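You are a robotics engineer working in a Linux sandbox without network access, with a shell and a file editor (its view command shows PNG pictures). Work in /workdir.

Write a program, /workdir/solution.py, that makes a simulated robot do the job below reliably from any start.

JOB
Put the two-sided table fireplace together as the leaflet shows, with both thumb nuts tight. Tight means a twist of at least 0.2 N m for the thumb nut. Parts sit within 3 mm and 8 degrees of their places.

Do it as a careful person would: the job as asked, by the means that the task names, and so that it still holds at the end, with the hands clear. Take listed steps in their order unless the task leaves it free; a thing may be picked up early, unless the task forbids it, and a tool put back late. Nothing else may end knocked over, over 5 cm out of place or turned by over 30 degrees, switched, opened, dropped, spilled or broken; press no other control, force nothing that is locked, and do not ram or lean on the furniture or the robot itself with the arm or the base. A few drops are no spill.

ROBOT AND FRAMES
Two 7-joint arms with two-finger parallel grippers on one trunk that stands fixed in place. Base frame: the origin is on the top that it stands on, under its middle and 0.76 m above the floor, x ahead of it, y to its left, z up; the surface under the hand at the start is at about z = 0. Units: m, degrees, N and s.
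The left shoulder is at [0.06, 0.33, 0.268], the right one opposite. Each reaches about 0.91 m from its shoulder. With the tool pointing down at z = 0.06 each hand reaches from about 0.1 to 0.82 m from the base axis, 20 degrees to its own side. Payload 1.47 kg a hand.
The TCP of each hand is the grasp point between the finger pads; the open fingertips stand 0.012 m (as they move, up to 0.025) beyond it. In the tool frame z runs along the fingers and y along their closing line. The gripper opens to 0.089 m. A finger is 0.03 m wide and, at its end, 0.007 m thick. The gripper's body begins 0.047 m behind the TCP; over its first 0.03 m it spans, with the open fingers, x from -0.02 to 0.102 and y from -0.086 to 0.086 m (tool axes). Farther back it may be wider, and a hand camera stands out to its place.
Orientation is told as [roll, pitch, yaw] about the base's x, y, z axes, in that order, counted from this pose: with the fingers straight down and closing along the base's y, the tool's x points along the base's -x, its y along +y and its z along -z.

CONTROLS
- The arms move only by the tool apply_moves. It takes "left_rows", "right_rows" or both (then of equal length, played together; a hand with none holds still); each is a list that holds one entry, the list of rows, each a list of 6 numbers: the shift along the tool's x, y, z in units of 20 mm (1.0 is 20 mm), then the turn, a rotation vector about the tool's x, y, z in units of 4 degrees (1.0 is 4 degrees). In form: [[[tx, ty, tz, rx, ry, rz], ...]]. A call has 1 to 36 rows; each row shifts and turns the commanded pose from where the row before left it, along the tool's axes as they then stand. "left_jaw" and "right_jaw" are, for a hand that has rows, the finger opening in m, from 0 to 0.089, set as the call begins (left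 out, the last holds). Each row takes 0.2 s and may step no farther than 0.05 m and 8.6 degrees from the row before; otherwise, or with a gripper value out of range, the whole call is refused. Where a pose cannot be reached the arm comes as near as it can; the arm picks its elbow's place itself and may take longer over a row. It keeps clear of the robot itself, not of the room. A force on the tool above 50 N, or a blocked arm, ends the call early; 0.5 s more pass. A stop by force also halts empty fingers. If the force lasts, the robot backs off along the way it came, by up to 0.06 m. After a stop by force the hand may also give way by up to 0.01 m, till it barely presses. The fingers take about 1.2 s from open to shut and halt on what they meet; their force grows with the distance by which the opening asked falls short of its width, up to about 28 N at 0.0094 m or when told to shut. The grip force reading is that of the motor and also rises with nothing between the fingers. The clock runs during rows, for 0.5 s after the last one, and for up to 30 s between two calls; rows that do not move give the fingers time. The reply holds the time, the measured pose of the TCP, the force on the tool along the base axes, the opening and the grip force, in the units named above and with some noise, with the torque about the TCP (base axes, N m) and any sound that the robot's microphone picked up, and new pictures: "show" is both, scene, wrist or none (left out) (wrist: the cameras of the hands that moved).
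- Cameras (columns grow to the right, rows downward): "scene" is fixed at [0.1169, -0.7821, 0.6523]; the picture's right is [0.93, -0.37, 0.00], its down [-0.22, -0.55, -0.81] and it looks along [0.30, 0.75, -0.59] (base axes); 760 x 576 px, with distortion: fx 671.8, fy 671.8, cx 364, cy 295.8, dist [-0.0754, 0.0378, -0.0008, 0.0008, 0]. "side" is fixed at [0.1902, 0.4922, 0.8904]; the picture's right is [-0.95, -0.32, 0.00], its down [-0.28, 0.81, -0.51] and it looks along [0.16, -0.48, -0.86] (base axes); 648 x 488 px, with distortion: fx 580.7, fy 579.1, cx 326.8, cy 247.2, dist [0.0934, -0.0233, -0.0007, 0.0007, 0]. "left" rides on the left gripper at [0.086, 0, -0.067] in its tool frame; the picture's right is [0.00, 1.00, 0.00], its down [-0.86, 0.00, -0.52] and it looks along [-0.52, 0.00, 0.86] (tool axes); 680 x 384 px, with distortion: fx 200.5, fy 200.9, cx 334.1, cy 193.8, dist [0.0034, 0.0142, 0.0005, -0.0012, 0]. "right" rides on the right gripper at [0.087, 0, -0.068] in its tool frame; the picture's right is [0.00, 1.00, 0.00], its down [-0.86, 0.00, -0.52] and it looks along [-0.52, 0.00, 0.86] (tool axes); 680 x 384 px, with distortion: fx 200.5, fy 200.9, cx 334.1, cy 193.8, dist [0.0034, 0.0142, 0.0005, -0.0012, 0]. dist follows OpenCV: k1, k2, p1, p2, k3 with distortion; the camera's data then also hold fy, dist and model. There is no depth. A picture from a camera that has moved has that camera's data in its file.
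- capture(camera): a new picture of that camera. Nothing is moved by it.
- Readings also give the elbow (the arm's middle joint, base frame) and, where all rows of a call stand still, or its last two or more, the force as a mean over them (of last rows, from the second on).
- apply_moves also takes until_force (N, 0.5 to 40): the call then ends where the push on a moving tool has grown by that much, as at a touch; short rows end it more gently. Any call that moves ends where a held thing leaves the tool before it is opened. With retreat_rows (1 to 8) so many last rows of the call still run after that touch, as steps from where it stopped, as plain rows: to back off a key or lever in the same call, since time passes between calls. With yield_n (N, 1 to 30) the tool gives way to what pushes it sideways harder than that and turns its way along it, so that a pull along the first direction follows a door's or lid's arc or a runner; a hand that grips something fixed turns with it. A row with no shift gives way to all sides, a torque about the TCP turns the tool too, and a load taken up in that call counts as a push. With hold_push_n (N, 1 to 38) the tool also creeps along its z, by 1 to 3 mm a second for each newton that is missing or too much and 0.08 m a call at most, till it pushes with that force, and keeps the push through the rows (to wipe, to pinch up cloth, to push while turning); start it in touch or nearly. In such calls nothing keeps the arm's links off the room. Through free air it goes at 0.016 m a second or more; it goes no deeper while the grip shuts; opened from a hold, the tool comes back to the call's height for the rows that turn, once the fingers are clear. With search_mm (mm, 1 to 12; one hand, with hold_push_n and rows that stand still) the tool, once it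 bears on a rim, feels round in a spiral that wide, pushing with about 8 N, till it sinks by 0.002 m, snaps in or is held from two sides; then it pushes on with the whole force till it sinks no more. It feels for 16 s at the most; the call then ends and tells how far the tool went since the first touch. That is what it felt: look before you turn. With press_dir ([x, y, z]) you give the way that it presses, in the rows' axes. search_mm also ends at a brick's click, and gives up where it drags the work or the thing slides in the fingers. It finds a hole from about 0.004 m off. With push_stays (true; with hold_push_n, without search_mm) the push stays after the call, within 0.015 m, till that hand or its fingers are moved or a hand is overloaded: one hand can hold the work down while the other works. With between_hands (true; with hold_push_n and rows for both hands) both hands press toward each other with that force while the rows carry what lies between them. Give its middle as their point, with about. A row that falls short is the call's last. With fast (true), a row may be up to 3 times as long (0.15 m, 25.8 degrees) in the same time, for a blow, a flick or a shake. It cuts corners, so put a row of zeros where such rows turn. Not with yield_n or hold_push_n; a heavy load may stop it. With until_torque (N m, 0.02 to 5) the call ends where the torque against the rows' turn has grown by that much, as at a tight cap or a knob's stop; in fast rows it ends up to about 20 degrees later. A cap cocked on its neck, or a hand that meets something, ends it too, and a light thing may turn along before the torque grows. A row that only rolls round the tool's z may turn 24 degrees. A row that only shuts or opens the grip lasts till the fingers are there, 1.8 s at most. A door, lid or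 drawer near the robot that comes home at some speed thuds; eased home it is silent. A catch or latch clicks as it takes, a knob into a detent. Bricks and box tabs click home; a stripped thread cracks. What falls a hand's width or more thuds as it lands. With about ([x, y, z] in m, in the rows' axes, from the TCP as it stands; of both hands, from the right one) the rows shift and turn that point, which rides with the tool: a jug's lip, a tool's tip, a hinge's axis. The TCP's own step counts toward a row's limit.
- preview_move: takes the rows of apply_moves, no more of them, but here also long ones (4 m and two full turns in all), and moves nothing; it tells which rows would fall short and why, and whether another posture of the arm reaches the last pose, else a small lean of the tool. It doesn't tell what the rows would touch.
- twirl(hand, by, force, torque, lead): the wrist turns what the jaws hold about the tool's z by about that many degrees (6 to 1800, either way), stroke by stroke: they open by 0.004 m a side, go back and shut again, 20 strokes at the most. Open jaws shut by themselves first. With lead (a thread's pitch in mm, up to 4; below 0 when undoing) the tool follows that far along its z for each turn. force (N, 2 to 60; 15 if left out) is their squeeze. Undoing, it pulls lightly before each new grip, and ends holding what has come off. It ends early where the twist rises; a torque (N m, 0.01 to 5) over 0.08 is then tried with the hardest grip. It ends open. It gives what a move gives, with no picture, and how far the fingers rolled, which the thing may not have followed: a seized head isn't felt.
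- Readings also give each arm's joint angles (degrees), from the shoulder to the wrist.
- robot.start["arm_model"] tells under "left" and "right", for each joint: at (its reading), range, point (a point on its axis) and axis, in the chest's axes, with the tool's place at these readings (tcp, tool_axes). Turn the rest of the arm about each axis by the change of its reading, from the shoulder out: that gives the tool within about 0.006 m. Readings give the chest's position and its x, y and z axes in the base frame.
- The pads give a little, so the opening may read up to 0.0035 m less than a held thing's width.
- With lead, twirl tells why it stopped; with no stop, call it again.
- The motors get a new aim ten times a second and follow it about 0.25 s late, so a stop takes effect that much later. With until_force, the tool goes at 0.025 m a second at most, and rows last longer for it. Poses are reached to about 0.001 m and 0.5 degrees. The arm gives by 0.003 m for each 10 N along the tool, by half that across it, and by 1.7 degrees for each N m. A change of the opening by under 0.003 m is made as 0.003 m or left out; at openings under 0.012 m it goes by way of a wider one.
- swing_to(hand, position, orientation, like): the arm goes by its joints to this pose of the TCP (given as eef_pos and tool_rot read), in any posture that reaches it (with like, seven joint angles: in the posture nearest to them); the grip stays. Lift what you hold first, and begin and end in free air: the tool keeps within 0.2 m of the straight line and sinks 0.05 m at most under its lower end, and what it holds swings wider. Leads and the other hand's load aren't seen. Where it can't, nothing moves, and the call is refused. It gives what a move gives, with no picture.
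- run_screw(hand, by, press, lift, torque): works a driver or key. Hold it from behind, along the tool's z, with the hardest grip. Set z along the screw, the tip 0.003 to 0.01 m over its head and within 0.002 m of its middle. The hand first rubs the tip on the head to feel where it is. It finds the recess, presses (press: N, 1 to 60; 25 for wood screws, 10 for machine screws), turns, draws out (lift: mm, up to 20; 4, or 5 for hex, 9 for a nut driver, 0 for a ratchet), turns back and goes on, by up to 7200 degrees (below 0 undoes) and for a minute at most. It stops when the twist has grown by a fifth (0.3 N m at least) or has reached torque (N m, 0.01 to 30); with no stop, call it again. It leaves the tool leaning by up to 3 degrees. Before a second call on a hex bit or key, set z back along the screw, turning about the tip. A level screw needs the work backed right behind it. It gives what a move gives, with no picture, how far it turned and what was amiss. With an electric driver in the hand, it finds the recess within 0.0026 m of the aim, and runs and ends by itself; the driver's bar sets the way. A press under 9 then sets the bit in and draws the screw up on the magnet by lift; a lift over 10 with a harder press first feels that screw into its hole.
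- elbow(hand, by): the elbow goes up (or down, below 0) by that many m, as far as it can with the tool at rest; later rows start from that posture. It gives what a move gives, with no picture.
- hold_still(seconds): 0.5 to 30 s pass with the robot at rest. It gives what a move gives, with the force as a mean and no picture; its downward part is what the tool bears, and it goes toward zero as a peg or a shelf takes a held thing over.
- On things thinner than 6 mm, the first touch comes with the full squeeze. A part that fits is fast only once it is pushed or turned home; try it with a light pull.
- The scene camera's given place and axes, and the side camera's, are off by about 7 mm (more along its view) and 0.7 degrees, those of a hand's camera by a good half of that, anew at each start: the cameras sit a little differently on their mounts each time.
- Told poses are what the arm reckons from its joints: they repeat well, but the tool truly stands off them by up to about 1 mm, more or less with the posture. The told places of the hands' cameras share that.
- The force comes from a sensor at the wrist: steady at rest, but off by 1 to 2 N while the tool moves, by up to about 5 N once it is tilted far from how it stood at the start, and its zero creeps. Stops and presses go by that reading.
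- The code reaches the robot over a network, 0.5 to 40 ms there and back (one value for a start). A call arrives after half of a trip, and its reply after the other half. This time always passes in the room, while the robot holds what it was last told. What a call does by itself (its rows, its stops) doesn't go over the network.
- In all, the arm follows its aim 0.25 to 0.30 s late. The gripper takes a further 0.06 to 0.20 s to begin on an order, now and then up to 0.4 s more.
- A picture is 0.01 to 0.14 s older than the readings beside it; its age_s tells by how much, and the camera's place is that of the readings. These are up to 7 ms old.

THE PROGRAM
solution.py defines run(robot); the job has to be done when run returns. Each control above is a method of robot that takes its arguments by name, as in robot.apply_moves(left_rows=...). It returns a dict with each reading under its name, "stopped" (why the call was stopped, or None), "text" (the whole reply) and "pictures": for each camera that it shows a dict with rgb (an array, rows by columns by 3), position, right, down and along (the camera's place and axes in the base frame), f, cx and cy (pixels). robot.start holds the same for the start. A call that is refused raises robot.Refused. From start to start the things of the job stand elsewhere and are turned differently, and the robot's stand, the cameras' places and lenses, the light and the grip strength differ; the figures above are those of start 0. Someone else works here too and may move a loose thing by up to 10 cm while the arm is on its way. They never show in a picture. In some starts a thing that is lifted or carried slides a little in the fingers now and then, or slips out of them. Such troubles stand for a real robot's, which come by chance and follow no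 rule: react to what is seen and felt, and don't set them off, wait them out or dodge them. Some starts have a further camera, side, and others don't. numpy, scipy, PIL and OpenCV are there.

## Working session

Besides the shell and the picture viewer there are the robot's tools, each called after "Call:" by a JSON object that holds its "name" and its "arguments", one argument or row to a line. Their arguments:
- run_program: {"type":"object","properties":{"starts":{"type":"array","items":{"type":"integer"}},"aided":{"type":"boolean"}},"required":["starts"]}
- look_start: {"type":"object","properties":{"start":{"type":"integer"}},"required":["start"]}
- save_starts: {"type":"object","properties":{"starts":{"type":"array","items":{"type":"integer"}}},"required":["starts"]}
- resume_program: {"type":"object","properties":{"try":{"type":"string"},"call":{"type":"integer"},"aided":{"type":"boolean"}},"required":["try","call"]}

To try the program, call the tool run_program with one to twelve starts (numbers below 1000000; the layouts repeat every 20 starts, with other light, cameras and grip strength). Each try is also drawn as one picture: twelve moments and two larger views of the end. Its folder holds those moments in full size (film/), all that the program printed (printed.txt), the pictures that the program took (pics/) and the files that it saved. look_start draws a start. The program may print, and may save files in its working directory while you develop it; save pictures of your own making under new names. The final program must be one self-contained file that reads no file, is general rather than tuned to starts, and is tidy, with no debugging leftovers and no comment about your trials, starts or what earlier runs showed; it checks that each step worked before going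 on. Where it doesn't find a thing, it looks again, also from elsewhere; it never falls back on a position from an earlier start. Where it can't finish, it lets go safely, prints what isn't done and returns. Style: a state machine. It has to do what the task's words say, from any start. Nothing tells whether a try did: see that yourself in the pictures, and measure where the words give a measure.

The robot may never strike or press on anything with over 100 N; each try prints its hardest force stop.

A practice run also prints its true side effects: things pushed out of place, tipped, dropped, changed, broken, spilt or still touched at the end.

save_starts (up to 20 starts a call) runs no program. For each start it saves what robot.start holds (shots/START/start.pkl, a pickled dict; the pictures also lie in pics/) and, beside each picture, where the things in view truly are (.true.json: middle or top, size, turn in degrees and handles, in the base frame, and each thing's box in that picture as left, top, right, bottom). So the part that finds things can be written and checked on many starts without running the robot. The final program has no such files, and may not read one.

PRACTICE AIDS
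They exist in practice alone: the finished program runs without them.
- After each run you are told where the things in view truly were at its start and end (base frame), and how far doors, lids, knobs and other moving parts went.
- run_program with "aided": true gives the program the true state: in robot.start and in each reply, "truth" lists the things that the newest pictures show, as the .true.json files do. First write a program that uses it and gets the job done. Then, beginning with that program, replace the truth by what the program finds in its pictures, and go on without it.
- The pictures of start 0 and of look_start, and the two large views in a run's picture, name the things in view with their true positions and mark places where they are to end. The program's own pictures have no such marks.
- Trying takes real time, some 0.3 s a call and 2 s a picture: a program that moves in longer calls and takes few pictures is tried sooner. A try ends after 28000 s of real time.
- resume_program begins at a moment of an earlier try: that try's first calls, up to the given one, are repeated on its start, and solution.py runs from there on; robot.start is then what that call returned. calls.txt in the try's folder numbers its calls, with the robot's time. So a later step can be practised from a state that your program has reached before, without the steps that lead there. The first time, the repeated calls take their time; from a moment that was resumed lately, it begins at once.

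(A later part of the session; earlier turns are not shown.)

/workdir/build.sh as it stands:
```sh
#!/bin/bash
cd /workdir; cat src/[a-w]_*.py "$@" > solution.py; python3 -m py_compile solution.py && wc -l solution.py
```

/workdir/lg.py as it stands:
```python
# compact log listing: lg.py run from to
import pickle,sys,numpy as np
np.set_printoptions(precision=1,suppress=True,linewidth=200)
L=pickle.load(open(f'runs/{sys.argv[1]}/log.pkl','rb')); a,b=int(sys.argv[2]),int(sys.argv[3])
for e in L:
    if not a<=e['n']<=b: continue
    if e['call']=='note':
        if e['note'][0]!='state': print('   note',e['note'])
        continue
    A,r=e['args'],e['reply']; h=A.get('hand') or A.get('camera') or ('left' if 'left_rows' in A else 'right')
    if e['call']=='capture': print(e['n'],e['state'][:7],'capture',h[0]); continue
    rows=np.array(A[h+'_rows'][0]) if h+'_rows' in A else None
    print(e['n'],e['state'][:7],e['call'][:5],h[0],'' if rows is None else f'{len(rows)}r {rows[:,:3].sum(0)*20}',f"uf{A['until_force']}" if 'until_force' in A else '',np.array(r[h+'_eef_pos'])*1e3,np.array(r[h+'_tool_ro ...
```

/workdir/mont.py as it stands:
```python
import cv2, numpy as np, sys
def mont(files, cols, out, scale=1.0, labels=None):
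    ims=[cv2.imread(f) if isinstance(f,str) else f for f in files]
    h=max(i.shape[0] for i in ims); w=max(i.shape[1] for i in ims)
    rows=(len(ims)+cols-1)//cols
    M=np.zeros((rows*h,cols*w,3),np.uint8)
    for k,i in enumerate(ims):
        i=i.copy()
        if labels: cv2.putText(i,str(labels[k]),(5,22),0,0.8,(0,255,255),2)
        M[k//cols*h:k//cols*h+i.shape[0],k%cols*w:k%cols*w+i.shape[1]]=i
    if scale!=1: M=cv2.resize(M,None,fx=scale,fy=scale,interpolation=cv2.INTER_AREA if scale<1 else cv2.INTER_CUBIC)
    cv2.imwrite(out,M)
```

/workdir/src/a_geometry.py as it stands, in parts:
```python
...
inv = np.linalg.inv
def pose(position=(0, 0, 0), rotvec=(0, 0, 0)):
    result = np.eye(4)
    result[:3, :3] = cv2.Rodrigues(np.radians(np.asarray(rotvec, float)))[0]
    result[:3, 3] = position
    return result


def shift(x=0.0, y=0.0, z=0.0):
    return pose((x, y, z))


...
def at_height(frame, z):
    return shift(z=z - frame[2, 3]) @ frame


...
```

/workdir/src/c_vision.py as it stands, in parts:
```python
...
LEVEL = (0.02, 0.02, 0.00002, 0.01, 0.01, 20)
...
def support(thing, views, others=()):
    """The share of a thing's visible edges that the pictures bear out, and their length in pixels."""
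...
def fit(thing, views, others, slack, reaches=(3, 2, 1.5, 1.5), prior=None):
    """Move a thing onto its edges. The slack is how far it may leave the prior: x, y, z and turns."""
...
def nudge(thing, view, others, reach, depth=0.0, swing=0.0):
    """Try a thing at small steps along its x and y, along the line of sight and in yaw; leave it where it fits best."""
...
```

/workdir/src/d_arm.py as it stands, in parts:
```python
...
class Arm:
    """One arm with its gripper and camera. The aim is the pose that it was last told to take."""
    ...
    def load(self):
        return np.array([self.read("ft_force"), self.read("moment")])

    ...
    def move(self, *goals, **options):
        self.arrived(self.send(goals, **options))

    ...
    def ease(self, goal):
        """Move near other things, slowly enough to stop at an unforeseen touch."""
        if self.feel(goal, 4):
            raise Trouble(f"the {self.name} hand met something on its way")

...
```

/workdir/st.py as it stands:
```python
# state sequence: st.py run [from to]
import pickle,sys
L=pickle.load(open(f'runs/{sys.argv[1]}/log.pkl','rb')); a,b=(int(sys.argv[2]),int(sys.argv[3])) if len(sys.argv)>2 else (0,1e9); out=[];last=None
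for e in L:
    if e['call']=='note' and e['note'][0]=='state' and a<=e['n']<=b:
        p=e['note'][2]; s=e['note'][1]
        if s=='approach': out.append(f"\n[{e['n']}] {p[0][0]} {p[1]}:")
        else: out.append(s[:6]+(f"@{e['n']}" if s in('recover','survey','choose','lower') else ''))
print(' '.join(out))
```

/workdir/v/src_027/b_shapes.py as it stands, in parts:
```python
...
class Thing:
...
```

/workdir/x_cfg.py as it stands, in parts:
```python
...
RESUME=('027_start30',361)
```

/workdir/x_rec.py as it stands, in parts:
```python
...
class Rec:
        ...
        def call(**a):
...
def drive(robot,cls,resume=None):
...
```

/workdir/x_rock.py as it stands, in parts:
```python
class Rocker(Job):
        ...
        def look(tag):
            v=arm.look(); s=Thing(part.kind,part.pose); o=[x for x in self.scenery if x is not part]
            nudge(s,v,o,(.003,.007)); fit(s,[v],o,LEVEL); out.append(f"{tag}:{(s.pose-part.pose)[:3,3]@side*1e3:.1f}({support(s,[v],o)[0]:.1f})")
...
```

```bash
cd /workdir && cat src/e_plan.py; cat x_rec.py x_rock.py x_cfg.py x_run.py 2>/dev/null || (ls; cat src/x_*.py | head -200)
```

```text
# ---------------------------------------------------------------------------------------------
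# The leaflet's steps, and how to take hold of their parts
# ---------------------------------------------------------------------------------------------

Step = namedtuple("Step", "kind final place entry gate")
Grasp = namedtuple("Grasp", "hold take width cost")
Plan = namedtuple("Plan", "arm part grasp opening cost step spin", defaults=(None, 0))
NO_PLAN = Plan(None, None, None, 0, np.inf)
ALONG, ACROSS, ANY = (0, 180), (90, 270), range(0, 360, 20)

# Long parts that go into a slot enter with one corner first; this is their half length.
CORNER_FIRST = {"burner": 0.055, "glass pane": 0.07}


def step(kind, place, entry, gate=None):
    """A part's pose on the plinth, and how far above that it first overlaps and first fits tightly."""
    return Step(kind, True, place, entry - place[2, 3], (gate or entry) - place[2, 3])


def leaflet():
    steps = [step("burner", shift(z=POCKET_FLOOR), PLINTH_TOP)]
    for level, wood in enumerate(("brown log", "white log")):
        steps.append(step(wood, shift(z=POCKET_FLOOR + BURNER_TOP + level * LOG_HEIGHT), POCKET_FLOOR + PIN_TOP))
    for level, stone in enumerate(("sandstone block", "slate block", "sandstone block")):
        steps += [step(stone, pose((x, 0, PLINTH_TOP + level * BLOCK_HEIGHT), (0, 0, 90)), STUD_TOP, POST_TOP)
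                  for x in (POST_X, -POST_X)]
    steps += [step("glass pane", shift(y=y, z=SLOT_FLOOR), PLINTH_TOP) for y in (SLOT_Y, -SLOT_Y)]
    hood = PLINTH_TOP + 3 * BLOCK_HEIGHT
    steps.append(step("hood", shift(z=hood), STUD_TOP))
    return steps + [step("thumb nut", shift(x=x, z=hood + HOOD_PLATE), STUD_TOP) for x in (POST_X, -POST_X)]


def set_down(kind, place):
    """A step that is not in the leaflet: stand a part at a place, a pane in its rack."""
    return Step(kind, False, place, *[RACK_HEIGHT * (kind == "glass pane")] * 2)


def grasps(width, yaws, tips, offset=0.0, tilt=0, roll=0, cost=0):
    """Tool poses in a part's frame, by the fingertips' height and offset and the hand's tilt.

    A roll leans the hand sideways for the taking alone: the squeeze then sets the part square to the pads.
    """
    hand = DOWN @ shift(z=-tip_depth(width))
    spots = [turn(z=yaw) @ pose((offset, 0, tips), (0, tilt, 0)) for yaw in yaws]
    return [Grasp(spot @ hand, spot @ turn(x=roll) @ hand, width, cost) for spot in spots]


def shifted(width, yaws, tips, *offsets):
    """Further grasps, for a part that stands in a tight spot."""
    return [grasp for offset in offsets for grasp in grasps(width, yaws, tips, offset, cost=7)]


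def leaning(width, yaws, tips, *offsets):
    """Grasps that only serve to move a part from where an upright hand cannot get at it."""
    result = []
    for offset, tilt, roll in itertools.product(offsets, (0, 15, -15, -23, -31), (0, 8, -8)):
        result += grasps(width, yaws, tips + 0.0001 * abs(tilt), offset, tilt, roll, abs(tilt) / 8 + abs(roll) / 2)
    return result


def astride(width, tips):
    """Grasps by the ends with the hand tilted, to tilt it the other way."""
    return [grasp for tilt in (29, -29, 20, -20)
            for grasp in grasps(width, ACROSS, tips, 0, tilt, cost=29 - abs(tilt))]


BLOCK_GRASPS = (grasps(0.04, ALONG, 0.018) + grasps(0.04, ALONG, 0.018, 0.012, cost=1)
                + grasps(0.04, ALONG, 0.014, 0.018, 17, cost=2) + grasps(0.056, ACROSS, 0.018, cost=1)
                + grasps(0.056, ACROSS, 0.018, 0.008, cost=2) + grasps(0.056, ACROSS, 0.014, 0.016, 18, cost=5)
                + shifted(0.04, ALONG, 0.018, -0.012, 0.02, -0.02) + shifted(0.056, ACROSS, 0.018, -0.012))
LOG_GRASPS = (grasps(0.02, ALONG, 0.005, 0.024) + grasps(0.02, ALONG, 0.006, 0.012, 8, cost=1)
              + grasps(0.02, ALONG, 0.006, -0.016, 6, cost=2) + shifted(0.02, ALONG, 0.005, 0, -0.024, 0.034, -0.034))
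GRASPS = {
    "burner": grasps(0.034, ALONG, 0.02, 0.024) + shifted(0.034, ALONG, 0.02, 0, -0.024, 0.036, -0.036),
    "brown log": LOG_GRASPS,
    "white log": LOG_GRASPS + grasps(0.076, ACROSS, 0.005, cost=8),
    "sandstone block": BLOCK_GRASPS,
    "slate block": BLOCK_GRASPS,
    "glass pane": grasps(0.006, ALONG, PANE_HEIGHT - 0.014),
    "hood": grasps(0.036, ACROSS, 0.032) + grasps(0.036, ALONG, 0.032, cost=2),
    "thumb nut": (grasps(0.026, ANY, 0.006) + grasps(0.026, ANY, 0.006, roll=8, cost=2)
                  + grasps(0.026, ANY, 0.006, roll=-8, cost=2)),
}
BLOCK_RELAY_GRASPS = leaning(0.04, ALONG, 0.017, 0) + leaning(0.056, ACROSS, 0.017, 0)
RELAY_GRASPS = {
    "burner": leaning(0.034, ALONG, 0.018, 0, 0.025, -0.025),
    "brown log": leaning(0.02, ALONG, 0.006, 0, 0.025, -0.025),
    "white log": leaning(0.02, ALONG, 0.006, 0, 0.02, -0.02) + leaning(0.076, ACROSS, 0.006, 0),
    "sandstone block": BLOCK_RELAY_GRASPS,
    "slate block": BLOCK_RELAY_GRASPS,
    "hood": leaning(0.036, ALONG + ACROSS, 0.033, 0),
    "thumb nut": leaning(0.026, range(0, 360, 30), 0.006, 0),
}


def add_rightings():
    """Enter the grasps for fallen parts; returns how far to turn each back, so that it then drops toward upright."""
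    angles = {}
    for log, (lie, angle, width, tips) in itertools.product(LOGS, LOG_LIES):
        kind = f"{log} on its {lie}"
        angles[kind], GRASPS[kind] = angle, grasps(width, ALONG, tips) + shifted(width, ALONG, tips, 0.02, -0.02)
        RELAY_GRASPS[kind] = leaning(width, ALONG, tips, 0, 0.02, -0.02)
    for block, (lie, angle, width, tips) in itertools.product(BLOCKS, BLOCK_LIES):
        kind = f"{block} on its {lie}"
        angles[kind], GRASPS[kind] = angle, astride(width, tips)
        RELAY_GRASPS[kind] = leaning(width, ACROSS, tips, 0) + leaning(BLOCK_HEIGHT, ALONG, tips, 0)
    return angles


LOG_LIES = ("side", 30, 0.018, 0.009), ("slant", 24, 0.021, 0.0075)
BLOCK_LIES = ("side", 58, 0.056, 0.018), ("end", 58, 0.04, 0.03)
RIGHTING = add_rightings()
RELAY_COST = 8
RELEASE_GAP = 0.008


def clearance(tool, opening, points):
    """The least distance from the hand to some points as it comes straight down to a pose, up to a centimetre."""
    boxes, least = hand_boxes(opening), 0.01
    boxes = np.where((boxes[:, 1, 2] < -0.02)[:, None, None], boxes + np.outer((-0.004, 0.004), Y), boxes)
    bounds = np.array([[boxes[:, 0].min(0), boxes[:, 1].max(0)]])
    for height in np.arange(0, 0.16, 0.03):
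        local = apply(inv(shift(z=height) @ tool), points)
        near = local[((local > bounds[0, 0] - least) & (local < bounds[0, 1] + least)).all(1)]
        if len(near):
            least = min(least, box_gap(near, boxes).min())
    return least


def tightness(gap):
    return np.inf if gap < 0.0005 else 40 * max(0.0, 1 - gap / 0.005) ** 2


def ceiling_of(things):
    """A height that is clear of some things."""
    return max(thing.solid[:, 2].max() for thing in things) + 0.025


def takings(arms, parts, choices, things):
    """Every workable way to take one of the parts, with its cost. The plinth is the first thing."""
    middle, ceiling = things[0].pose[:3, 3], ceiling_of(things)
    for part in parts:
        around = np.vstack([thing.solid for thing in things if thing is not part])
        for arm, grasp in itertools.product(arms, choices):
            tool = part.pose @ grasp.take
            if not arm.reaches(tool, ceiling + grasp.hold[2, 3]):
                continue
            tight, gap = min((tightness(min(clearance(tool, grasp.width + gap, around), gap / 2)), gap)
                             for gap in (0.008, 0.012, 0.016))
            outward = tool[:3, 0] @ unit(tool[:3, 3] - middle)
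            across = arm.side * (tool[1, 3] - middle[1]) < 0
            if tight < np.inf:
                yield Plan(arm, part, grasp, grasp.width + gap, grasp.cost + tight + 2 * max(outward, 0) + 3 * across)


def cheapest(*plans):
    return min(plans, key=lambda plan: plan.cost)


def bring(options, step, target, things):
    """Of some ways to take a part, the one that best brings it to a step's target."""
    everything, ceiling = np.vstack([thing.solid for thing in things]), ceiling_of(things)
    best = NO_PLAN
    for plan in sorted(options, key=lambda option: option.cost):
        arm, part, grasp = plan[:3]
        roll = 0 if part.shape.period else -100
        for spin in range(0, 360, part.shape.period or 40) if plan.cost < best.cost else ():
            tool = target @ turn(z=spin) @ grasp.hold
            if lean_of(tool @ DOWN) < 39 and arm.reaches(tool, ceiling + grasp.hold[2, 3]):
                cost = plan.cost + tightness(clearance(tool, grasp.width + RELEASE_GAP, everything))
                cost += abs(arm.posture(tool)[6] - roll) / 180
                best = cheapest(best, plan._replace(cost=cost, step=step, spin=spin))
    return best


def likeliest(misses, lengthwise):
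    """The sideways offset that most likely lets a part in, given where it was stopped and how a bevel pushed it."""
    scale = np.array([lengthwise, 1, 0])
    spots = patch(span(0.005 * lengthwise, 1 + 50 * lengthwise), span(0.005, 51), [0])
    belief = (1 + (spots ** 2).sum(1) / 0.0013 ** 2) ** -2
    for spot, push in misses:
        away = (spots - spot) * scale
        belief *= 1 - 0.8 * np.exp(-(away ** 2).sum(1) / 0.0006 ** 2)
        belief *= 0.03 + 1 / (1 + np.exp(-np.clip(away @ push / 0.0003, -20, 20)))
    return spots[cv2.GaussianBlur(belief.reshape(-1, 51), (0, 0), 1.5).argmax()]


# ---- dev recorder
import pickle, time, traceback
class Rec:
    def __init__(s,robot): s.r=robot; s.start=robot.start; s.Refused=robot.Refused; s.log=[]; s.job=None; s.state=''; s.n=0
    def note(s,*a): s.log.append(dict(n=s.n,call='note',state=s.state,step=len(s.job.placed),note=a))
    def __getattr__(s,name):
        def call(**a):
            r=getattr(s.r,name)(**a); s.n+=1; j=s.job
            e=dict(n=s.n,call=name,args=a,state=s.state,step=len(j.placed),reply={k:v for k,v in r.items() if k not in('arm_model','text')})
            if j.hold is not None and j.plan:
                try: e['off']=j.offset(tool_now(r,j.plan.arm.name))
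                except Exception: pass
            if name=='capture':
                arm=[x for x in j.arms if x.name==a['camera']][0]
                e.update(hand=arm.name,tool=arm.tool,opening=arm.opening,mount=arm.optics.mount,grey=arm.optics.grey,hold=j.hold,part=j.plan and j.plan.part.kind,things=[(t.kind,t.pose) for t in j.scenery if t],grasp=j.plan and j.plan.grasp.hold)
            s.log.append(e); return r
        return call
def tool_now(r,h): return pose(r[h+'_eef_pos'],Rotation.from_euler('xyz',r[h+'_tool_rot'],degrees=True).as_rotvec(degrees=True))@DOWN
def mm(T): return np.round(T[:3,3]*1000,1).tolist()+np.round(rotvec_of(T),1).tolist()
def snapshot(j):
    d={k:v for k,v in j.__dict__.items() if k not in('robot','arms','steps','plan','step','setbacks','pending')}
    def enc(v):
        if isinstance(v,Thing): return ('T',v.kind,v.pose)
        if isinstance(v,list): return [enc(x) for x in v]
        if isinstance(v,set): return set(v)
        return v
    return dict(d={k:enc(v) for k,v in d.items()},arms=[(a.optics.mount,a.optics.grey,a.aim) for a in j.arms])
def restore(j,path,n):
    S=pickle.load(open(path,'rb'))[n]
    def dec(v):
        if isinstance(v,tuple) and len(v)==3 and isinstance(v[0],str) and v[0]=='T': return Thing(v[1],v[2])
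        if isinstance(v,list): return [dec(x) for x in v]
        return v
    for k,v in S['d'].items(): setattr(j,k,dec(v))
    j.vacated=[v if isinstance(v,Thing) else Thing('rack',v) for v in j.vacated]
    j.calibrated={'left','right'}
    for a,(m,g,aim) in zip(j.arms,S['arms']): a.optics.mount,a.optics.grey,a.aim=m,g,aim
def drive(robot,cls,resume=None):
    rec=Rec(robot); snaps={}
    if resume:
        rec.start=dict(pickle.load(open('/workdir/shots/0/start.pkl','rb')),**robot.start) if 'arm_model' not in robot.start else robot.start
    j=cls(rec); rec.job=j; state=j.find_plinth
    if resume: restore(j,f'/workdir/runs/{resume[0]}/snaps.pkl',resume[1]); state=j.choose; rec.n=resume[1]
    try:
        while state:
            rec.state=state.__name__
            if rec.state=='choose': snaps[rec.n]=snapshot(j)
            if rec.state=='recover': print(f'  [{rec.n}] step {len(j.placed)}')
            rec.note('state',rec.state,j.plan and (j.plan.arm.name,j.plan.part.kind,j.plan.grasp.hold),j.hold,time.process_time())
            state=j.attempt(state)
    except Exception: print(traceback.format_exc()[-700:])
    pickle.dump(rec.log,open('log.pkl','wb')); pickle.dump(snaps,open('snaps.pkl','wb'))
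class Rocker(Job):
    def steady(self):
        arm,part,grasp=self.plan[:3]
        tool=at_height(part.pose@grasp.hold,arm.aim[2,3]); side=part.pose[:3,1]*np.sign(part.pose[0,1]); out=[]
        def look(tag):
            v=arm.look(); s=Thing(part.kind,part.pose); o=[x for x in self.scenery if x is not part]
            nudge(s,v,o,(.003,.007)); fit(s,[v],o,LEVEL); out.append(f"{tag}:{(s.pose-part.pose)[:3,3]@side*1e3:.1f}({support(s,[v],o)[0]:.1f})")
        for gap in (0.003,0.024): arm.move(arm.aim,jaw=grasp.width+gap,still=10)
        look('rel')
        for d in PUSHES:
            if d==0: arm.call('hold_still',seconds=30); look('wait'); continue
            c=(arm.opening-0.0064)/2; goal=pose(side*np.sign(d)*(c+abs(d)/1000))@tool
            arm.move(goal,step=0.001); got=(arm.tool-tool)[:3,3]@side; arm.move(tool,step=0.001,still=3)
            look(f"{np.sign(d)*(abs(got)-c)*1e3:.1f}")
        print(*out); return self.verify
    def choose(self):
        if len(self.placed)>=STOP: self.plan=None; return self.finish
        return Job.choose(self)
def run(robot): drive(robot,Rocker,resume=RESUME)
PUSHES=[1,-1,2,-2,2.5,-2.5,3,-3,0,4,-4,7,-1,-2,-2.5,-7,1,2,0]
STOP=10
RESUME=('027_start30',361)
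def run(robot): drive(robot,Job)
```

```bash
cd /workdir && cat ed.py && grep -n "def nudge" -A22 src/c_vision.py && grep -n "def pane" -A16 src/b_shapes.py; python3 - <<'E'
import pickle
for r in ('027_start23','027_start40','027_start30'):
    S=pickle.load(open(f'runs/{r}/snaps.pkl','rb'))
    print(r,[(n,len(s['d']['placed'])) for n,s in S.items()])
E
```

```text
def sub(f,a,b):
    f='/workdir/src/'+f+'.py' if '/' not in f else f
    s=open(f).read(); assert s.count(a)==1,(f,s.count(a),a); open(f,'w').write(s.replace(a,b))
def between(f,a,b,new):
    f='/workdir/src/'+f+'.py'; s=open(f).read(); i=s.index(a); j=s.index(b,i); open(f,'w').write(s[:i]+new+s[j:])
187:def nudge(thing, view, others, reach, depth=0.0, swing=0.0):
188-    """Try a thing at small steps along its x and y, along the line of sight and in yaw; leave it where it fits best."""
189-    point, pixel, normal, side, weight = view.edges(thing, others)
190-    if len(point) < 10:
191-        return
192-    keep = slice(None, None, 1 + len(point) // 200)
193-    sight = apply(inv(thing.pose), view.camera[:3, 3]) - thing.shape.plane * Z
194-    fine = 1.2 * np.linalg.norm(sight) / view.focal[0]
195-    radius = np.linalg.norm(point[:, :2], axis=1).max()
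196-    halves = *np.broadcast_to(reach, 2), depth
197-    steps = fine, fine, fine * np.linalg.norm(sight) / radius
198-    offsets = patch(*map(comb, halves, steps)) @ np.array([X, Y, unit(sight)])
199-    best = []
200-    for yaw in comb(swing, np.degrees(fine / radius)):
201-        points = apply(turn(z=yaw), point[keep])[:, None] + offsets
202-        clear, slope = view.contrast(view.project(apply(thing.pose, points)), normal[keep], side[keep])
203-        marks = weight[keep] @ (clear * np.minimum(slope, 20) ** 0.3)
204-        best.append((marks.max(), yaw, *offsets[marks.argmax()]))
205-    _, yaw, *offset = max(best)
206-    thing.pose = thing.pose @ pose(offset, (0, 0, yaw))
207-
208-
209-def comb(half, step):
190:def pane_shape():
191-    shape = Shape(PANE_HEIGHT - 0.003, bevel=0.001)
192-    shape.prism(rectangle(0.07, 0.0032, PANE_HEIGHT), 0.0085, foot=1, dark=1, rim=True, key=True)
193-    shape.stress_ends(10)
194-    shape.box(0.07, 0.003, PANE_HEIGHT - 0.0085, PANE_HEIGHT)
195-    shape.box(0.07, 0.002, 0, PANE_HEIGHT - 0.0085)
196-    shape.paint(patch(span(0.065, 14), [0], [PANE_HEIGHT - 0.001]), (-1.1, -0.35), (-0.1, 0.1))
197-    return shape
198-
199-
200-def hood_shape():
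201-    shape = Shape(HOOD_PLATE, spacing=0.004)
202-    shape.prism(rectangle(0.122, 0.047, HOOD_PLATE), HOOD_PLATE, weight=0.7, foot=1, dark=1, rim=True, key=True)
203-    shape.prism(rectangle(0.017, 0.017, HOOD_HEIGHT), 0.02, weight=1.5, foot=0)
204-    shape.hole(rectangle(0.0575, 0.0414, HOOD_PLATE), dark=0)
205-    shape.box(0.122, 0.047, 0, HOOD_PLATE)
206-    shape.box(0.036, 0.029, 0, 0.016)
027_start23 [(38, 0), (73, 1), (102, 2), (133, 3), (171, 4), (202, 5), (235, 6), (265, 7), (295, 8), (325, 9), (362, 10), (409, 11), (437, 12), (473, 13), (513, 14)]
027_start40 [(38, 0), (78, 1), (100, 1), (130, 2), (161, 3), (194, 4), (224, 5), (254, 6), (284, 7), (314, 8), (349, 9), (387, 10), (479, 11), (507, 12), (543, 13), (569, 13), (630, 14)]
027_start30 [(38, 0), (71, 1), (93, 1), (123, 2), (155, 3), (193, 4), (228, 5), (261, 6), (293, 7), (331, 8), (361, 9), (398, 10), (445, 11), (473, 12), (513, 13), (549, 14)]
```

```bash
cd /workdir && cat > x_rock2.py <<'E'
class Rocker(Job):
    def rail(self,view,part):
        s=Thing(part.kind,part.pose); o=[x for x in self.scenery if x is not part]
        nudge(s,view,o,(.003,.007)); fit(s,[view],o,LEVEL)
        return (inv(part.pose)@s.pose)[1,3], support(s,[view],o)[0]
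    def steady(self):
        arm,part,grasp=self.plan[:3]
        tool=at_height(part.pose@grasp.hold,arm.aim[2,3]); side=part.pose[:3,1]; out=[]; sg=np.sign(side[0])
        for gap in (0.003,0.024): arm.move(arm.aim,jaw=grasp.width+gap,still=10)
        r,m=self.rail(arm.look(),part); out.append(f"rel:{sg*r*1e3:.1f}({m:.1f})")
        for again in range(10):
            if abs(r)<0.0045 and (again or abs(r)>0.002): break
            way=-np.sign(r) if abs(r)>.002 else 1
            c=(arm.opening-0.0064)/2
            arm.move(pose(side*way*(c+0.0022))@tool,step=0.001); got=(arm.tool-tool)[:3,3]@side; arm.move(tool,step=0.001,still=3)
            r,m=self.rail(arm.look(),part); out.append(f"{sg*way*(abs(got)-c)*1e3:.1f}:{sg*r*1e3:.1f}({m:.1f})")
        print(*out)
        if len(self.placed)==11:
            arm.ease(shift(z=.04)@arm.aim)
            for k in range(4):
                v=arm.look(); print('wait',k,*[f"{np.sign(p.pose[0,1])*self.rail(v,p)[0]*1e3:.1f}" for p in self.placed[-2:]])
                arm.call('hold_still',seconds=30)
        return self.verify
def run(robot): drive(robot,Rocker,resume=RESUME)
E
echo "RESUME=('027_start23',325)" > x_cfg.py; ./build.sh x_rec.py x_cfg.py x_rock2.py
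```

```text
1793 solution.py
```

Call:
{"name": "resume_program", "arguments": {
  "try": "027_start23",
  "call": 325
}}

```text
start 23: the program ran to its end; ended at 1396 s after 210 calls; force stops 0; side effects: none; picture: runs/030_start23/film.png
truly, at the start (base frame, m): burner middle [0.458, 0.183, 0.035], turned -88.0 degrees; brown log middle [0.516, 0.183, 0.014], turned -92.0 degrees; white log middle [0.295, -0.27, 0.014], turned 0.0 degrees; sandstone block middle [0.26, 0.231, 0.023], turned -2.0 degrees; sandstone block middle [0.4, 0.135, 0.023], turned -1.0 degrees; slate block middle [0.26, 0.135, 0.023], turned 0.0 degrees; slate block middle [0.33, 0.231, 0.023], turned 1.0 degrees; sandstone block middle [0.4, 0.231, 0.023], turned 2.0 degrees; sandstone block middle [0.329, 0.115, 0.023], turned -41.0 degrees; glass pane middle [0.465, -0.265, 0.066], turned 0.0 degrees; glass pane middle [0.465, -0.307, 0.066], turned 0.0 degrees; fireplace hood middle [0.39, -0.405, 0.029], turned 0.0 degrees; thumb nut middle [0.291, -0.329, 0.013], turned -80.0 degrees; thumb nut middle [0.357, -0.315, 0.013], turned 84.0 degrees; kettle lid middle [0.534, 0.396, 0.215], turned to -0.0 degrees (shut 0.0, open 82.0); fireplace parts tray middle [0.39, 0.183, 0.006], turned -90.0 degrees
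truly, at the end (base frame, m): burner middle [0.42, -0.085, 0.05], turned -90.0 degrees; brown log middle [0.42, -0.086, 0.059], turned -90.0 degrees; white log middle [0.42, -0.085, 0.077], turned -90.0 degrees; sandstone block middle [0.42, 0.016, 0.126], turned 90.0 degrees; sandstone block middle [0.42, -0.184, 0.054], turned 90.0 degrees; slate block middle [0.42, -0.185, 0.09], turned 90.0 degrees; slate block middle [0.419, 0.015, 0.09], turned 90.0 degrees; sandstone block middle [0.42, 0.015, 0.054], turned 89.0 degrees; sandstone block middle [0.42, -0.185, 0.126], turned 90.0 degrees; glass pane middle [0.383, -0.085, 0.081], turned 90.0 degrees; glass pane middle [0.46, -0.085, 0.081], turned 90.0 degrees; fireplace hood middle [0.42, -0.086, 0.168], turned -90.0 degrees; thumb nut middle [0.42, -0.185, 0.156], turned 41.0 degrees; thumb nut middle [0.42, 0.015, 0.156], turned -117.0 degrees; kettle lid middle [0.534, 0.396, 0.215], turned to -0.0 degrees (shut 0.0, open 82.0); water jug middle [0.29, 0.47, 0.105], turned 110.0 degrees
truly, parts that move: kettle lid turns from 0 (shut) to 82 (open) degrees: -0 at the start, -0 to -0 on the way, -0 at the end
rel:6.4(0.9) -2.2:-2.7(0.7)
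rel:0.1(0.7) -2.5:-5.6(0.7) 1.1:-5.0(0.7) 1.2:0.5(0.7)
wait 0 -2.5 0.5
wait 1 -2.5 0.4
wait 2 -2.5 0.4
wait 3 -2.5 0.5
The fireplace is put together and both nuts are tight.
```

```bash
cd /workdir; cat dl.py | head -50; python3 st.py 030_start23 | tail -30; ls runs/030_start23 runs/030_start23/film
```

```text
"""dev: load src + overlay helpers"""
import glob,pickle,time,json,sys
for _f in sorted(glob.glob('/workdir/src/[a-w]_*.py')): exec(compile(open(_f).read(),_f,'exec'))
from mont import mont
np.set_printoptions(precision=2,suppress=True,linewidth=200)
def tool_of(r,h):
    T=np.eye(4);T[:3,:3]=Rotation.from_euler('xyz',r[h+'_tool_rot'],degrees=True).as_matrix();T=T@DOWN;T[:3,3]=r[h+'_eef_pos'];return T
def view_of(r,h,mount): return View(r['pictures'][h],tool_of(r,h),r[h+'_grip_width'],mount)
def draw(view,things,k=2,others=None,crop=None,gain=1.0):
    im=cv2.resize(np.clip(view.rgb[:,:,::-1]*gain,0,255).astype('u1'),None,fx=k,fy=k,interpolation=cv2.INTER_CUBIC);px=[]
    for t in things:
        m=view.match(t,things if others is None else others,1.5);ok=m.found*np.exp(-(view.misses(t,m)/1.2)**2)
        for u,o in zip(view.project(apply(t.pose,m.point)),ok):
            px.append(u);cv2.circle(im,tuple(int(x) for x in np.round(((u+.5)*k-.5)*8)),8,(0,255,0) if o>.4 else (0,0,255),-1,cv2.LINE_AA,3)
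    if crop and px:
        c=np.clip(((np.min(px,0)+np.max(px,0))/2*k).astype(int),crop//2,np.array(im.shape[1::-1])-crop//2);im=im[c[1]-crop//2:c[1]+crop//2,c[0]-crop//2:c[0]+crop//2]
    return im
def show(T): return np.round(T[:3,3]*1000,1).tolist()+np.round(Rotation.from_matrix(T[:3,:3]).as_euler('xyz',degrees=True),2).tolist()
NAMES={'fireplace plinth':'plinth','fireplace hood':'hood'}
def true_things(T):
    out=[]
    for t in T:
        k=NAMES.get(t['name'],t['name'])
        if k in SHAPES: out.append(Thing(k,pose((*t['centre'][:2],t['foot_top_z'][0]),(0,0,t['yaw']+90*('block' in k)))))
    return out
def load(run):
    L=pickle.load(open(f'/workdir/runs/{run}/log.pkl','rb')); C=[]
    for e in L:
        if e['call']=='capture':
            o=Optics(); o.mount,o.grey=e['mount'],e['grey']
            e['view']=View(e['reply']['pictures'][e['hand']],e['tool'],e['opening'],o)
            e['T']=[Thing(k,p) for k,p in e['things']]; C.append(e)
    return L,C
def zoom(view,things,others,box,k=4,gain=1.3):
    im=draw(view,things,k,others,None,gain); return im[box[1]*k:box[3]*k,box[0]*k:box[2]*k]
choose@325 
[325] r glass pane: grasp carry align enter level_ lower@352 releas steady verify choose@366 
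[366] r glass pane: grasp carry align enter level_ lower@391 releas steady verify choose@429 
[429] r hood: grasp carry align enter lower@451 releas verify choose@457 
[457] r thumb nut: grasp carry align start_ releas tighte verify choose@493 
[493] r thumb nut: grasp carry align start_ releas tighte verify choose@533 finish report
runs/030_start23:
calls.txt
film
film.png
log.pkl
pics
printed.txt
snaps.pkl
solution.py

runs/030_start23/film:
00_0s.png
01_36s.png
02_142s.png
03_184s.png
04_230s.png
05_323s.png
06_404s.png
07_564s.png
08_694s.png
09_904s.png
10_1297s.png
11_1396s.png
```

```bash
cd /workdir && cat > t50.py <<'E'
from dl import *
L,C=load(sys.argv[1]); ims=[]
for e in C:
    if e['step']<11: continue
    P=[t for t in e['T'] if t.kind=='glass pane']; out=[]
    for p in P:
        s=Thing(p.kind,p.pose); o=[x for x in e['T'] if x is not p]
        try:
            nudge(s,e['view'],o,(.002,.007)); fit(s,[e['view']],o,LEVEL); out.append(f"x{p.pose[0,3]:.3f} {(s.pose-p.pose)[0,3]*1e3:.1f}({support(s,[e['view']],o)[0]:.1f})")
        except Exception as x: out.append('-')
    print(e['n'],e['reply'].get('t'),e['state'],e['step'],*out)
E
python3 t50.py 030_start23; python3 lg.py 030_start23 445 500 | cut -c1-200
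```

```text
401 None steady 11 x0.460 -2.4(0.8) x0.380 0.1(0.7)
405 None steady 11 x0.460 -1.8(0.8) x0.380 -5.6(0.7)
409 None steady 11 x0.460 -2.2(0.8) x0.380 -5.0(0.7)
413 None steady 11 x0.460 -2.0(0.8) x0.380 0.5(0.7)
416 None steady 11 x0.460 -2.5(0.7) x0.380 0.5(0.8)
419 None steady 11 x0.460 -2.5(0.7) x0.380 0.4(0.8)
422 None steady 11 x0.460 -2.5(0.7) x0.380 0.4(0.8)
425 None steady 11 x0.460 -2.5(0.7) x0.380 0.5(0.8)
429 None verify 11 x0.460 -2.2(0.9) x0.380 0.2(0.7)
432 None approach 11 x0.460 0.0(0.0) x0.380 0.0(0.0)
436 None approach 11 x0.460 0.0(0.0) x0.380 0.0(0.0)
444 None align 11 x0.460 -1.8(0.7) x0.380 -0.6(0.2)
448 None align 11 x0.460 -2.6(0.4) x0.381 -5.9(0.1)
457 None verify 12 x0.460 0.0(0.0) x0.381 0.0(0.0)
460 None approach 12 x0.460 0.0(0.0) x0.381 0.0(0.0)
464 None approach 12 x0.460 0.0(0.0) x0.381 0.0(0.0)
472 None align 12 x0.460 0.0(0.0) x0.381 0.0(0.0)
476 None align 12 x0.460 0.0(0.0) x0.380 0.0(0.0)
493 None verify 13 x0.460 0.0(0.0) x0.380 0.0(0.0)
496 None approach 13 x0.460 0.0(0.0) x0.380 0.0(0.0)
500 None approach 13 x0.460 0.0(0.0) x0.380 0.0(0.0)
508 None align 13 x0.460 0.0(0.0) x0.380 0.0(0.0)
512 None align 13 x0.460 0.0(0.0) x0.380 0.0(0.0)
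533 None verify 14 x0.460 0.0(0.0) x0.380 0.0(0.0)
445 align apply r 4r [60.9  0.5 -0.1]  [421.8 -84.5 235.3] [   0.1    0.  -179.8] F [ 0.9 -0.7 -3.2] w 36.0 [-0.   1.  36.7] 
446 align apply r 5r [ 0.1  0.  16.1] uf4 [420.6 -84.7 219.2] [   0.1    0.  -179.7] F [ 0.9 -0.7 -2.7] w 36.0 [ 0.2 -0.2 20.6] 
447 align hold_ r   [420.6 -84.7 219.5] [   0.1    0.  -179.7] F [ 1.  -0.7 -2.7] w 36.0 [ 0.2 -0.2 20.9] 
448 align capture r
449 enter apply r 1r [-0.4  0.7 -0. ]  [420.7 -84.9 219.4] [ -0.2  -0.4 179.8] F [ 0.8 -0.9 -2.8] w 36.0 [-0.6  0.  20.8] 
450 enter apply r 2r [-0.1  0.6  3.8]  [419.9 -85.6 215.5] [ -0.2  -0.4 179.8] F [ 1.2 -0.6 -2.5] w 36.0 [ 0.1 -0.8 16.9] 
451 enter apply r 19r [ 0.1  0.  11. ] uf1.5 [420.2 -85.9 204.5] [ -0.2  -0.4 179.8] F [ 1.  -0.8 -2.7] w 36.0 [ 0.4 -0.5  5.9] 
452 lower apply r 15r [ 0.1  0.  15. ] uf3.0 [420.1 -86.1 199.8] [ -0.2  -0.4 179.8] F [ 0.9 -0.9 -1.6] w 36.0 [ 0.6 -0.6  1.2] the force on the tool changed 
453 release apply r 1r [0. 0. 0.]  [420.2 -86.  199.9] [ -0.2  -0.4 179.8] F [ 1.1 -0.9  0.2] w 43.7  
454 verify apply r 8r [ -0.2  -0.1 -30. ] uf4 [420.3 -85.8 229.8] [ -0.2  -0.3 179.8] F [ 0.9 -0.7  0.3] w 43.7  
455 verify apply r 1r [ -0.1  -0.  -12.2]  [419.7 -85.9 241.4] [ -0.2  -0.4 179.8] F [ 1.  -1.   0.5] w 43.7  
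456 verify hold_ r   [419.8 -85.9 241.3] [ -0.2  -0.4 179.8] F [ 1.  -1.   0.4] w 43.7  
457 verify capture r
458 approac swing r   [ 290.7 -329.3  241.8] [ -0.1   0.3 160.1] F [ 1.  -0.6  0.6] w 43.7  
459 approac hold_ r   [ 290.9 -328.9  241.8] [  0.    0.2 160.2] F [ 1.  -0.6  0.5] w 43.7  
460 approac capture r
461 approac apply r 1r [ 0.5 -0.5  0. ]  [ 291.5 -328.2  241.8] [  0.    0.2 159. ] F [ 0.9 -1.   0.7] w 37.6  
462 approac apply r 35r [  0.   0. 186.] uf4 [ 291.5 -328.5   56.1] [  0.    0.2 158.9] F [ 0.9 -1.2  0.6] w 37.6  
463 approac hold_ r   [ 291.6 -328.5   56.4] [  0.    0.2 158.9] F [ 0.9 -1.1  0.7] w 37.6  
464 approac capture r
465 grasp apply r 1r [-1.   0.2  0. ]  [ 290.2 -328.5   56.4] [  0.    0.2 157. ] F [ 1.1 -0.6  0.7] w 37.6  
466 grasp apply r 7r [ 0.   0.  20.3] uf3 [ 290.6 -328.5   35.7] [  0.    0.2 157. ] F [ 0.9 -0.6  0.6] w 37.6  
467 grasp apply r 1r [0. 0. 0.]  [ 290.5 -328.4   35.6] [  0.    0.2 157. ] F [ 0.8 -0.6  0.5] w 25.6  
468 carry apply r 5r [  0.   0. -20.]  [ 290.5 -328.3   56.1] [  0.    0.2 157. ] F [ 0.9 -1.  -0.3] w 25.6 [  40.7  188.7 -122.4] 
469 carry apply r 5r [  -0.    -0.  -191.9]  [ 289.9 -328.   247.6] [  0.    0.1 157. ] F [ 1.1 -0.9  0.1] w 25.6 [ 41.5 188.8  69.1] 
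470 carry swing r   [ 459.5 -231.5  247.3] [  0.    0.1 -50.2] F [ 0.5 -0.7  0.2] w 25.6 [-56.7  20.4  68.8] 
471 align hold_ r   [ 459.2 -231.7  247.2] [ -0.1   0.1 -50.3] F [ 0.4 -0.6  0.2] w 25.6 [-56.5  20.7  68.7] 
472 align capture r
473 align apply r 4r [60.3 -0.5  0. ]  [ 419.7 -185.3  247.4] [ -0.1   0.1 -50.2] F [ 1.1 -1.1  0.1] w 25.6 [ 0.4 -0.1 69.6] 
474 align apply r 14r [-0.   0.  52.7] uf4 [ 419.8 -185.4  194.4] [ -0.1   0.1 -50.3] F [ 1.  -0.7  0.5] w 25.6 [ 0.3 -0.  16.6] 
475 align hold_ r   [ 419.7 -185.4  194.1] [ -0.1   0.1 -50.3] F [ 0.9 -0.7  0.5] w 25.6 [ 0.4  0.  16.3] 
476 align capture r
477 start_t apply r 1r [-0.6  0.4 -0. ]  [ 420.6 -186.   194. ] [ -0.1   0.1 -49.8] F [ 0.8 -0.8  0.4] w 25.6 [-0.3  0.3 16.5] 
478 start_t apply r 25r [-0.   0.  14.6] uf6 [ 420.6 -185.7  184.8] [  0.    0.1 -49.8] F [ 1.2 -0.8  1. ] w 25.6 [-0.2 -0.   7.3] the force on the tool changed 
479 start_t apply r 13r [ 0. -0. -6.] uf5 [ 420.7 -185.7  184.9] [  0.    0.1 -49.8] F [ 1.  -1.1  0.3] w 25.6 [-0.3 -0.1  7.4] the force on the tool changed 
480 release apply r 1r [0. 0. 0.]  [ 420.7 -185.7  184.8] [  0.    0.1 -49.8] F [ 1.1 -1.1  0.9] w 33.6  
481 tighten apply r 1r [ 1.4 -0.1  0. ]  [ 419.6 -184.4  184.6] [ -0.1   0.1 -49.8] F [ 1.1 -0.8  0.7] w 33.6  
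482 tighten apply r 1r [0.  0.  3.3] uf4 [ 419.3 -184.4  181.4] [ -0.1   0.1 -49.7] F [ 0.7 -0.8  0.8] w 33.6  
483 tighten twirl r   [ 420.2 -185.2  177.5] [ 0.1  0.2 39.9] F [ 1.1 -0.6  0.7] w 38.4  
484 tighten apply r 1r [0.  0.7 0. ]  [ 420.2 -185.2  177.4] [ 0.1  0.2 39.9] F [ 1.1 -0.8  0.7] w 38.4  
485 tighten apply r 2r [ 0.   0.  -4.1] uf4 [ 419.3 -184.6  181.8] [ 0.   0.2 39.9] F [ 1.  -1.2  0.7] w 38.4  
486 tighten twirl r   [ 420.4 -185.3  178.6] [ 0.7  0.4 39.5] F [ 0.9 -0.8  0.5] w 38.9  
487 tighten apply r 1r [0.1 0.9 0. ]  [ 420.2 -185.   178.8] [-0.2 -0.2 39.5] F [ 1.  -0.6  0.3] w 38.9  
488 tighten apply r 1r [ 0.  0. -3.] uf4 [ 419.7 -184.7  181.9] [-0.2 -0.2 39.5] F [ 0.8 -0.9  0.5] w 38.9  
489 tighten twirl r   [ 419.5 -185.6  180. ] [-0.3 -0.1 52.5] F [ 0.9 -0.6  0.9] w 38.9  the twist at the wrist rose to
490 verify apply r 8r [ -0.1  -0.2 -30. ] uf4 [ 419.8 -185.3  210. ] [-0.3 -0.2 52.5] F [ 0.9 -0.5  0.5] w 38.9  
491 verify apply r 1r [ -0.1  -0.2 -32. ]  [ 419.6 -185.2  241.9] [-0.4 -0.2 52.5] F [ 1.3 -0.6  0.8] w 38.9  
492 verify hold_ r   [ 419.7 -185.3  241.5] [-0.3 -0.1 52.5] F [ 0.9 -0.3  0.7] w 38.9  
493 verify capture r
494 approac swing r   [ 356.6 -315.2  241.2] [  0.1   0.1 165.1] F [ 1.1 -0.7  0.3] w 38.9  
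495 approac hold_ r   [ 356.8 -315.1  241.3] [  0.1   0.1 165. ] F [ 1.  -0.7  0.5] w 38.9  
496 approac capture r
497 approac apply r 1r [ 0.7 -0.6  0. ]  [ 357.7 -314.   241.4] [  0.1   0.1 165.8] F [ 0.9 -0.5  0.5] w 38.9  
498 approac apply r 35r [  0.    0.  186.4] uf4 [ 357.7 -314.    55.8] [  0.2   0.  165.7] F [ 0.6 -0.6  0.7] w 38.9  
499 approac hold_ r   [ 357.9 -313.9   56.1] [  0.1   0.1 165.7] F [ 0.7 -0.6  0.7] w 38.9  
500 approac capture r
```

View /workdir/runs/030_start23/film.png

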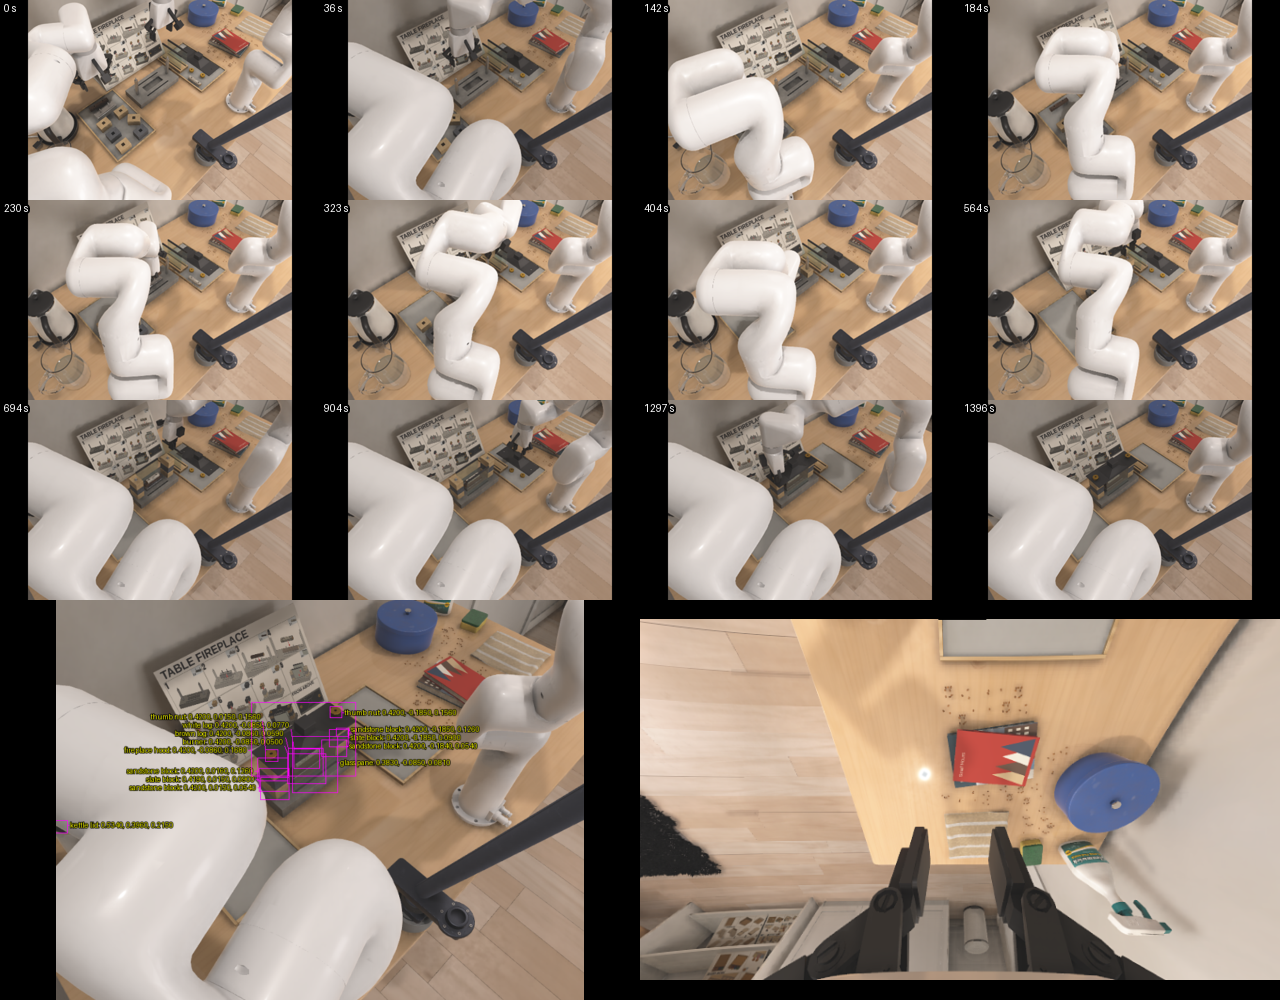

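```bash
cd /workdir && cat > x_watch.py <<'E'
WATCH=[]
_call=Arm.call
def watched(self,control,**a):
    r=_call(self,control,**a); rec=self.robot
    if len(rec.job.placed)>=WATCH_FROM and rec.state in WATCH_STATES and control!='hold_still':
        T=rec.r.capture(camera='scene').get('truth',[])
        P=sorted((t['centre'] for t in T if t['name']=='glass pane')); Q=[t['centre'] for t in T if 'plinth' in t['name'] or t['name']=='burner']
        line=(tuple(round(p[0]*1e3,1) for p in P),tuple(round(q[0]*1e3,1) for q in Q))
        if not WATCH or WATCH[-1]!=line: print(rec.n,rec.state,control,*line)
        WATCH.append(line)
    return r
Arm.call=watched
E
cat > x_cfg.py <<'E'
RESUME=('030_start23',429)
WATCH_FROM=11
WATCH_STATES=('enter','lower','release','start_thread','tighten','verify')
def run(robot): drive(robot,Job,resume=RESUME)
E
./build.sh x_rec.py x_watch.py x_cfg.py; cat shots/0/pics/*scene.true.json 2>/dev/null | head -c 700
```

```text
1784 solution.py
{"time_s": 0.0, "things": [{"name": "burner", "centre": [0.458, 0.233, 0.035], "size": [0.11, 0.034, 0.06], "yaw": -88.0, "tilt": 0, "foot_top_z": [0.005, 0.065], "box": [309, 202, 348, 253]}, {"name": "brown log", "centre": [0.516, 0.233, 0.014], "size": [0.1, 0.02, 0.018], "yaw": -92.0, "tilt": 0, "foot_top_z": [0.005, 0.023], "box": [343, 211, 372, 246]}, {"name": "white log", "centre": [0.294, -0.213, 0.014], "size": [0.076, 0.02, 0.018], "yaw": -1.0, "tilt": 0, "foot_top_z": [0.005, 0.023], "box": [292, 408, 354, 440]}, {"name": "sandstone block", "centre": [0.26, 0.281, 0.023], "size": [0.04, 0.056, 0.036], "yaw": -2.0, "tilt": 0, "foot_top_z": [0.005, 0.041], "box": [200, 220, 230, 25
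```

Call:
{"name": "resume_program", "arguments": {
  "try": "030_start23",
  "call": 429,
  "aided": true
}}

```text
start 23: the program ran to its end; ended at 1418 s after 155 calls; force stops 0; side effects: none; picture: runs/031_start23/film.png
truly, at the start (base frame, m): burner middle [0.458, 0.183, 0.035], turned -88.0 degrees; brown log middle [0.516, 0.183, 0.014], turned -92.0 degrees; white log middle [0.295, -0.27, 0.014], turned 0.0 degrees; sandstone block middle [0.26, 0.231, 0.023], turned -2.0 degrees; sandstone block middle [0.4, 0.135, 0.023], turned -1.0 degrees; slate block middle [0.26, 0.135, 0.023], turned 0.0 degrees; slate block middle [0.33, 0.231, 0.023], turned 1.0 degrees; sandstone block middle [0.4, 0.231, 0.023], turned 2.0 degrees; sandstone block middle [0.329, 0.115, 0.023], turned -41.0 degrees; glass pane middle [0.465, -0.265, 0.066], turned 0.0 degrees; glass pane middle [0.465, -0.307, 0.066], turned 0.0 degrees; fireplace hood middle [0.39, -0.405, 0.029], turned 0.0 degrees; thumb nut middle [0.291, -0.329, 0.013], turned -80.0 degrees; thumb nut middle [0.357, -0.315, 0.013], turned 84.0 degrees; kettle lid middle [0.534, 0.396, 0.215], turned to -0.0 degrees (shut 0.0, open 82.0); fireplace parts tray middle [0.39, 0.183, 0.006], turned -90.0 degrees
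truly, at the end (base frame, m): burner middle [0.419, -0.085, 0.05], turned -90.0 degrees; brown log middle [0.419, -0.086, 0.059], turned -90.0 degrees; white log middle [0.419, -0.085, 0.077], turned -90.0 degrees; sandstone block middle [0.419, 0.016, 0.126], turned 90.0 degrees; sandstone block middle [0.419, -0.184, 0.054], turned 90.0 degrees; slate block middle [0.42, -0.185, 0.09], turned 90.0 degrees; slate block middle [0.418, 0.015, 0.09], turned 90.0 degrees; sandstone block middle [0.419, 0.015, 0.054], turned 90.0 degrees; sandstone block middle [0.419, -0.185, 0.126], turned 90.0 degrees; glass pane middle [0.379, -0.085, 0.081], turned 90.0 degrees; glass pane middle [0.459, -0.085, 0.081], turned 90.0 degrees; fireplace hood middle [0.419, -0.085, 0.168], turned -90.0 degrees; thumb nut middle [0.419, -0.185, 0.156], turned 30.0 degrees; thumb nut middle [0.419, 0.015, 0.156], turned -125.0 degrees; kettle lid middle [0.534, 0.396, 0.215], turned to -0.0 degrees (shut 0.0, open 82.0); water jug middle [0.29, 0.47, 0.105], turned 110.0 degrees
truly, parts that move: kettle lid turns from 0 (shut) to 82 (open) degrees: -0 at the start, -0 to -0 on the way, -0 at the end
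449 enter apply_moves (380.0, 459.0) (420.0, 420.0)
452 lower apply_moves (377.0, 459.0) (420.0, 420.0)
478 start_thread apply_moves (377.0, 460.0) (420.0, 420.0)
518 start_thread apply_moves (380.0, 460.0) (420.0, 420.0)
521 start_thread apply_moves (379.0, 459.0) (419.0, 419.0)
The fireplace is put together and both nuts are tight.
```

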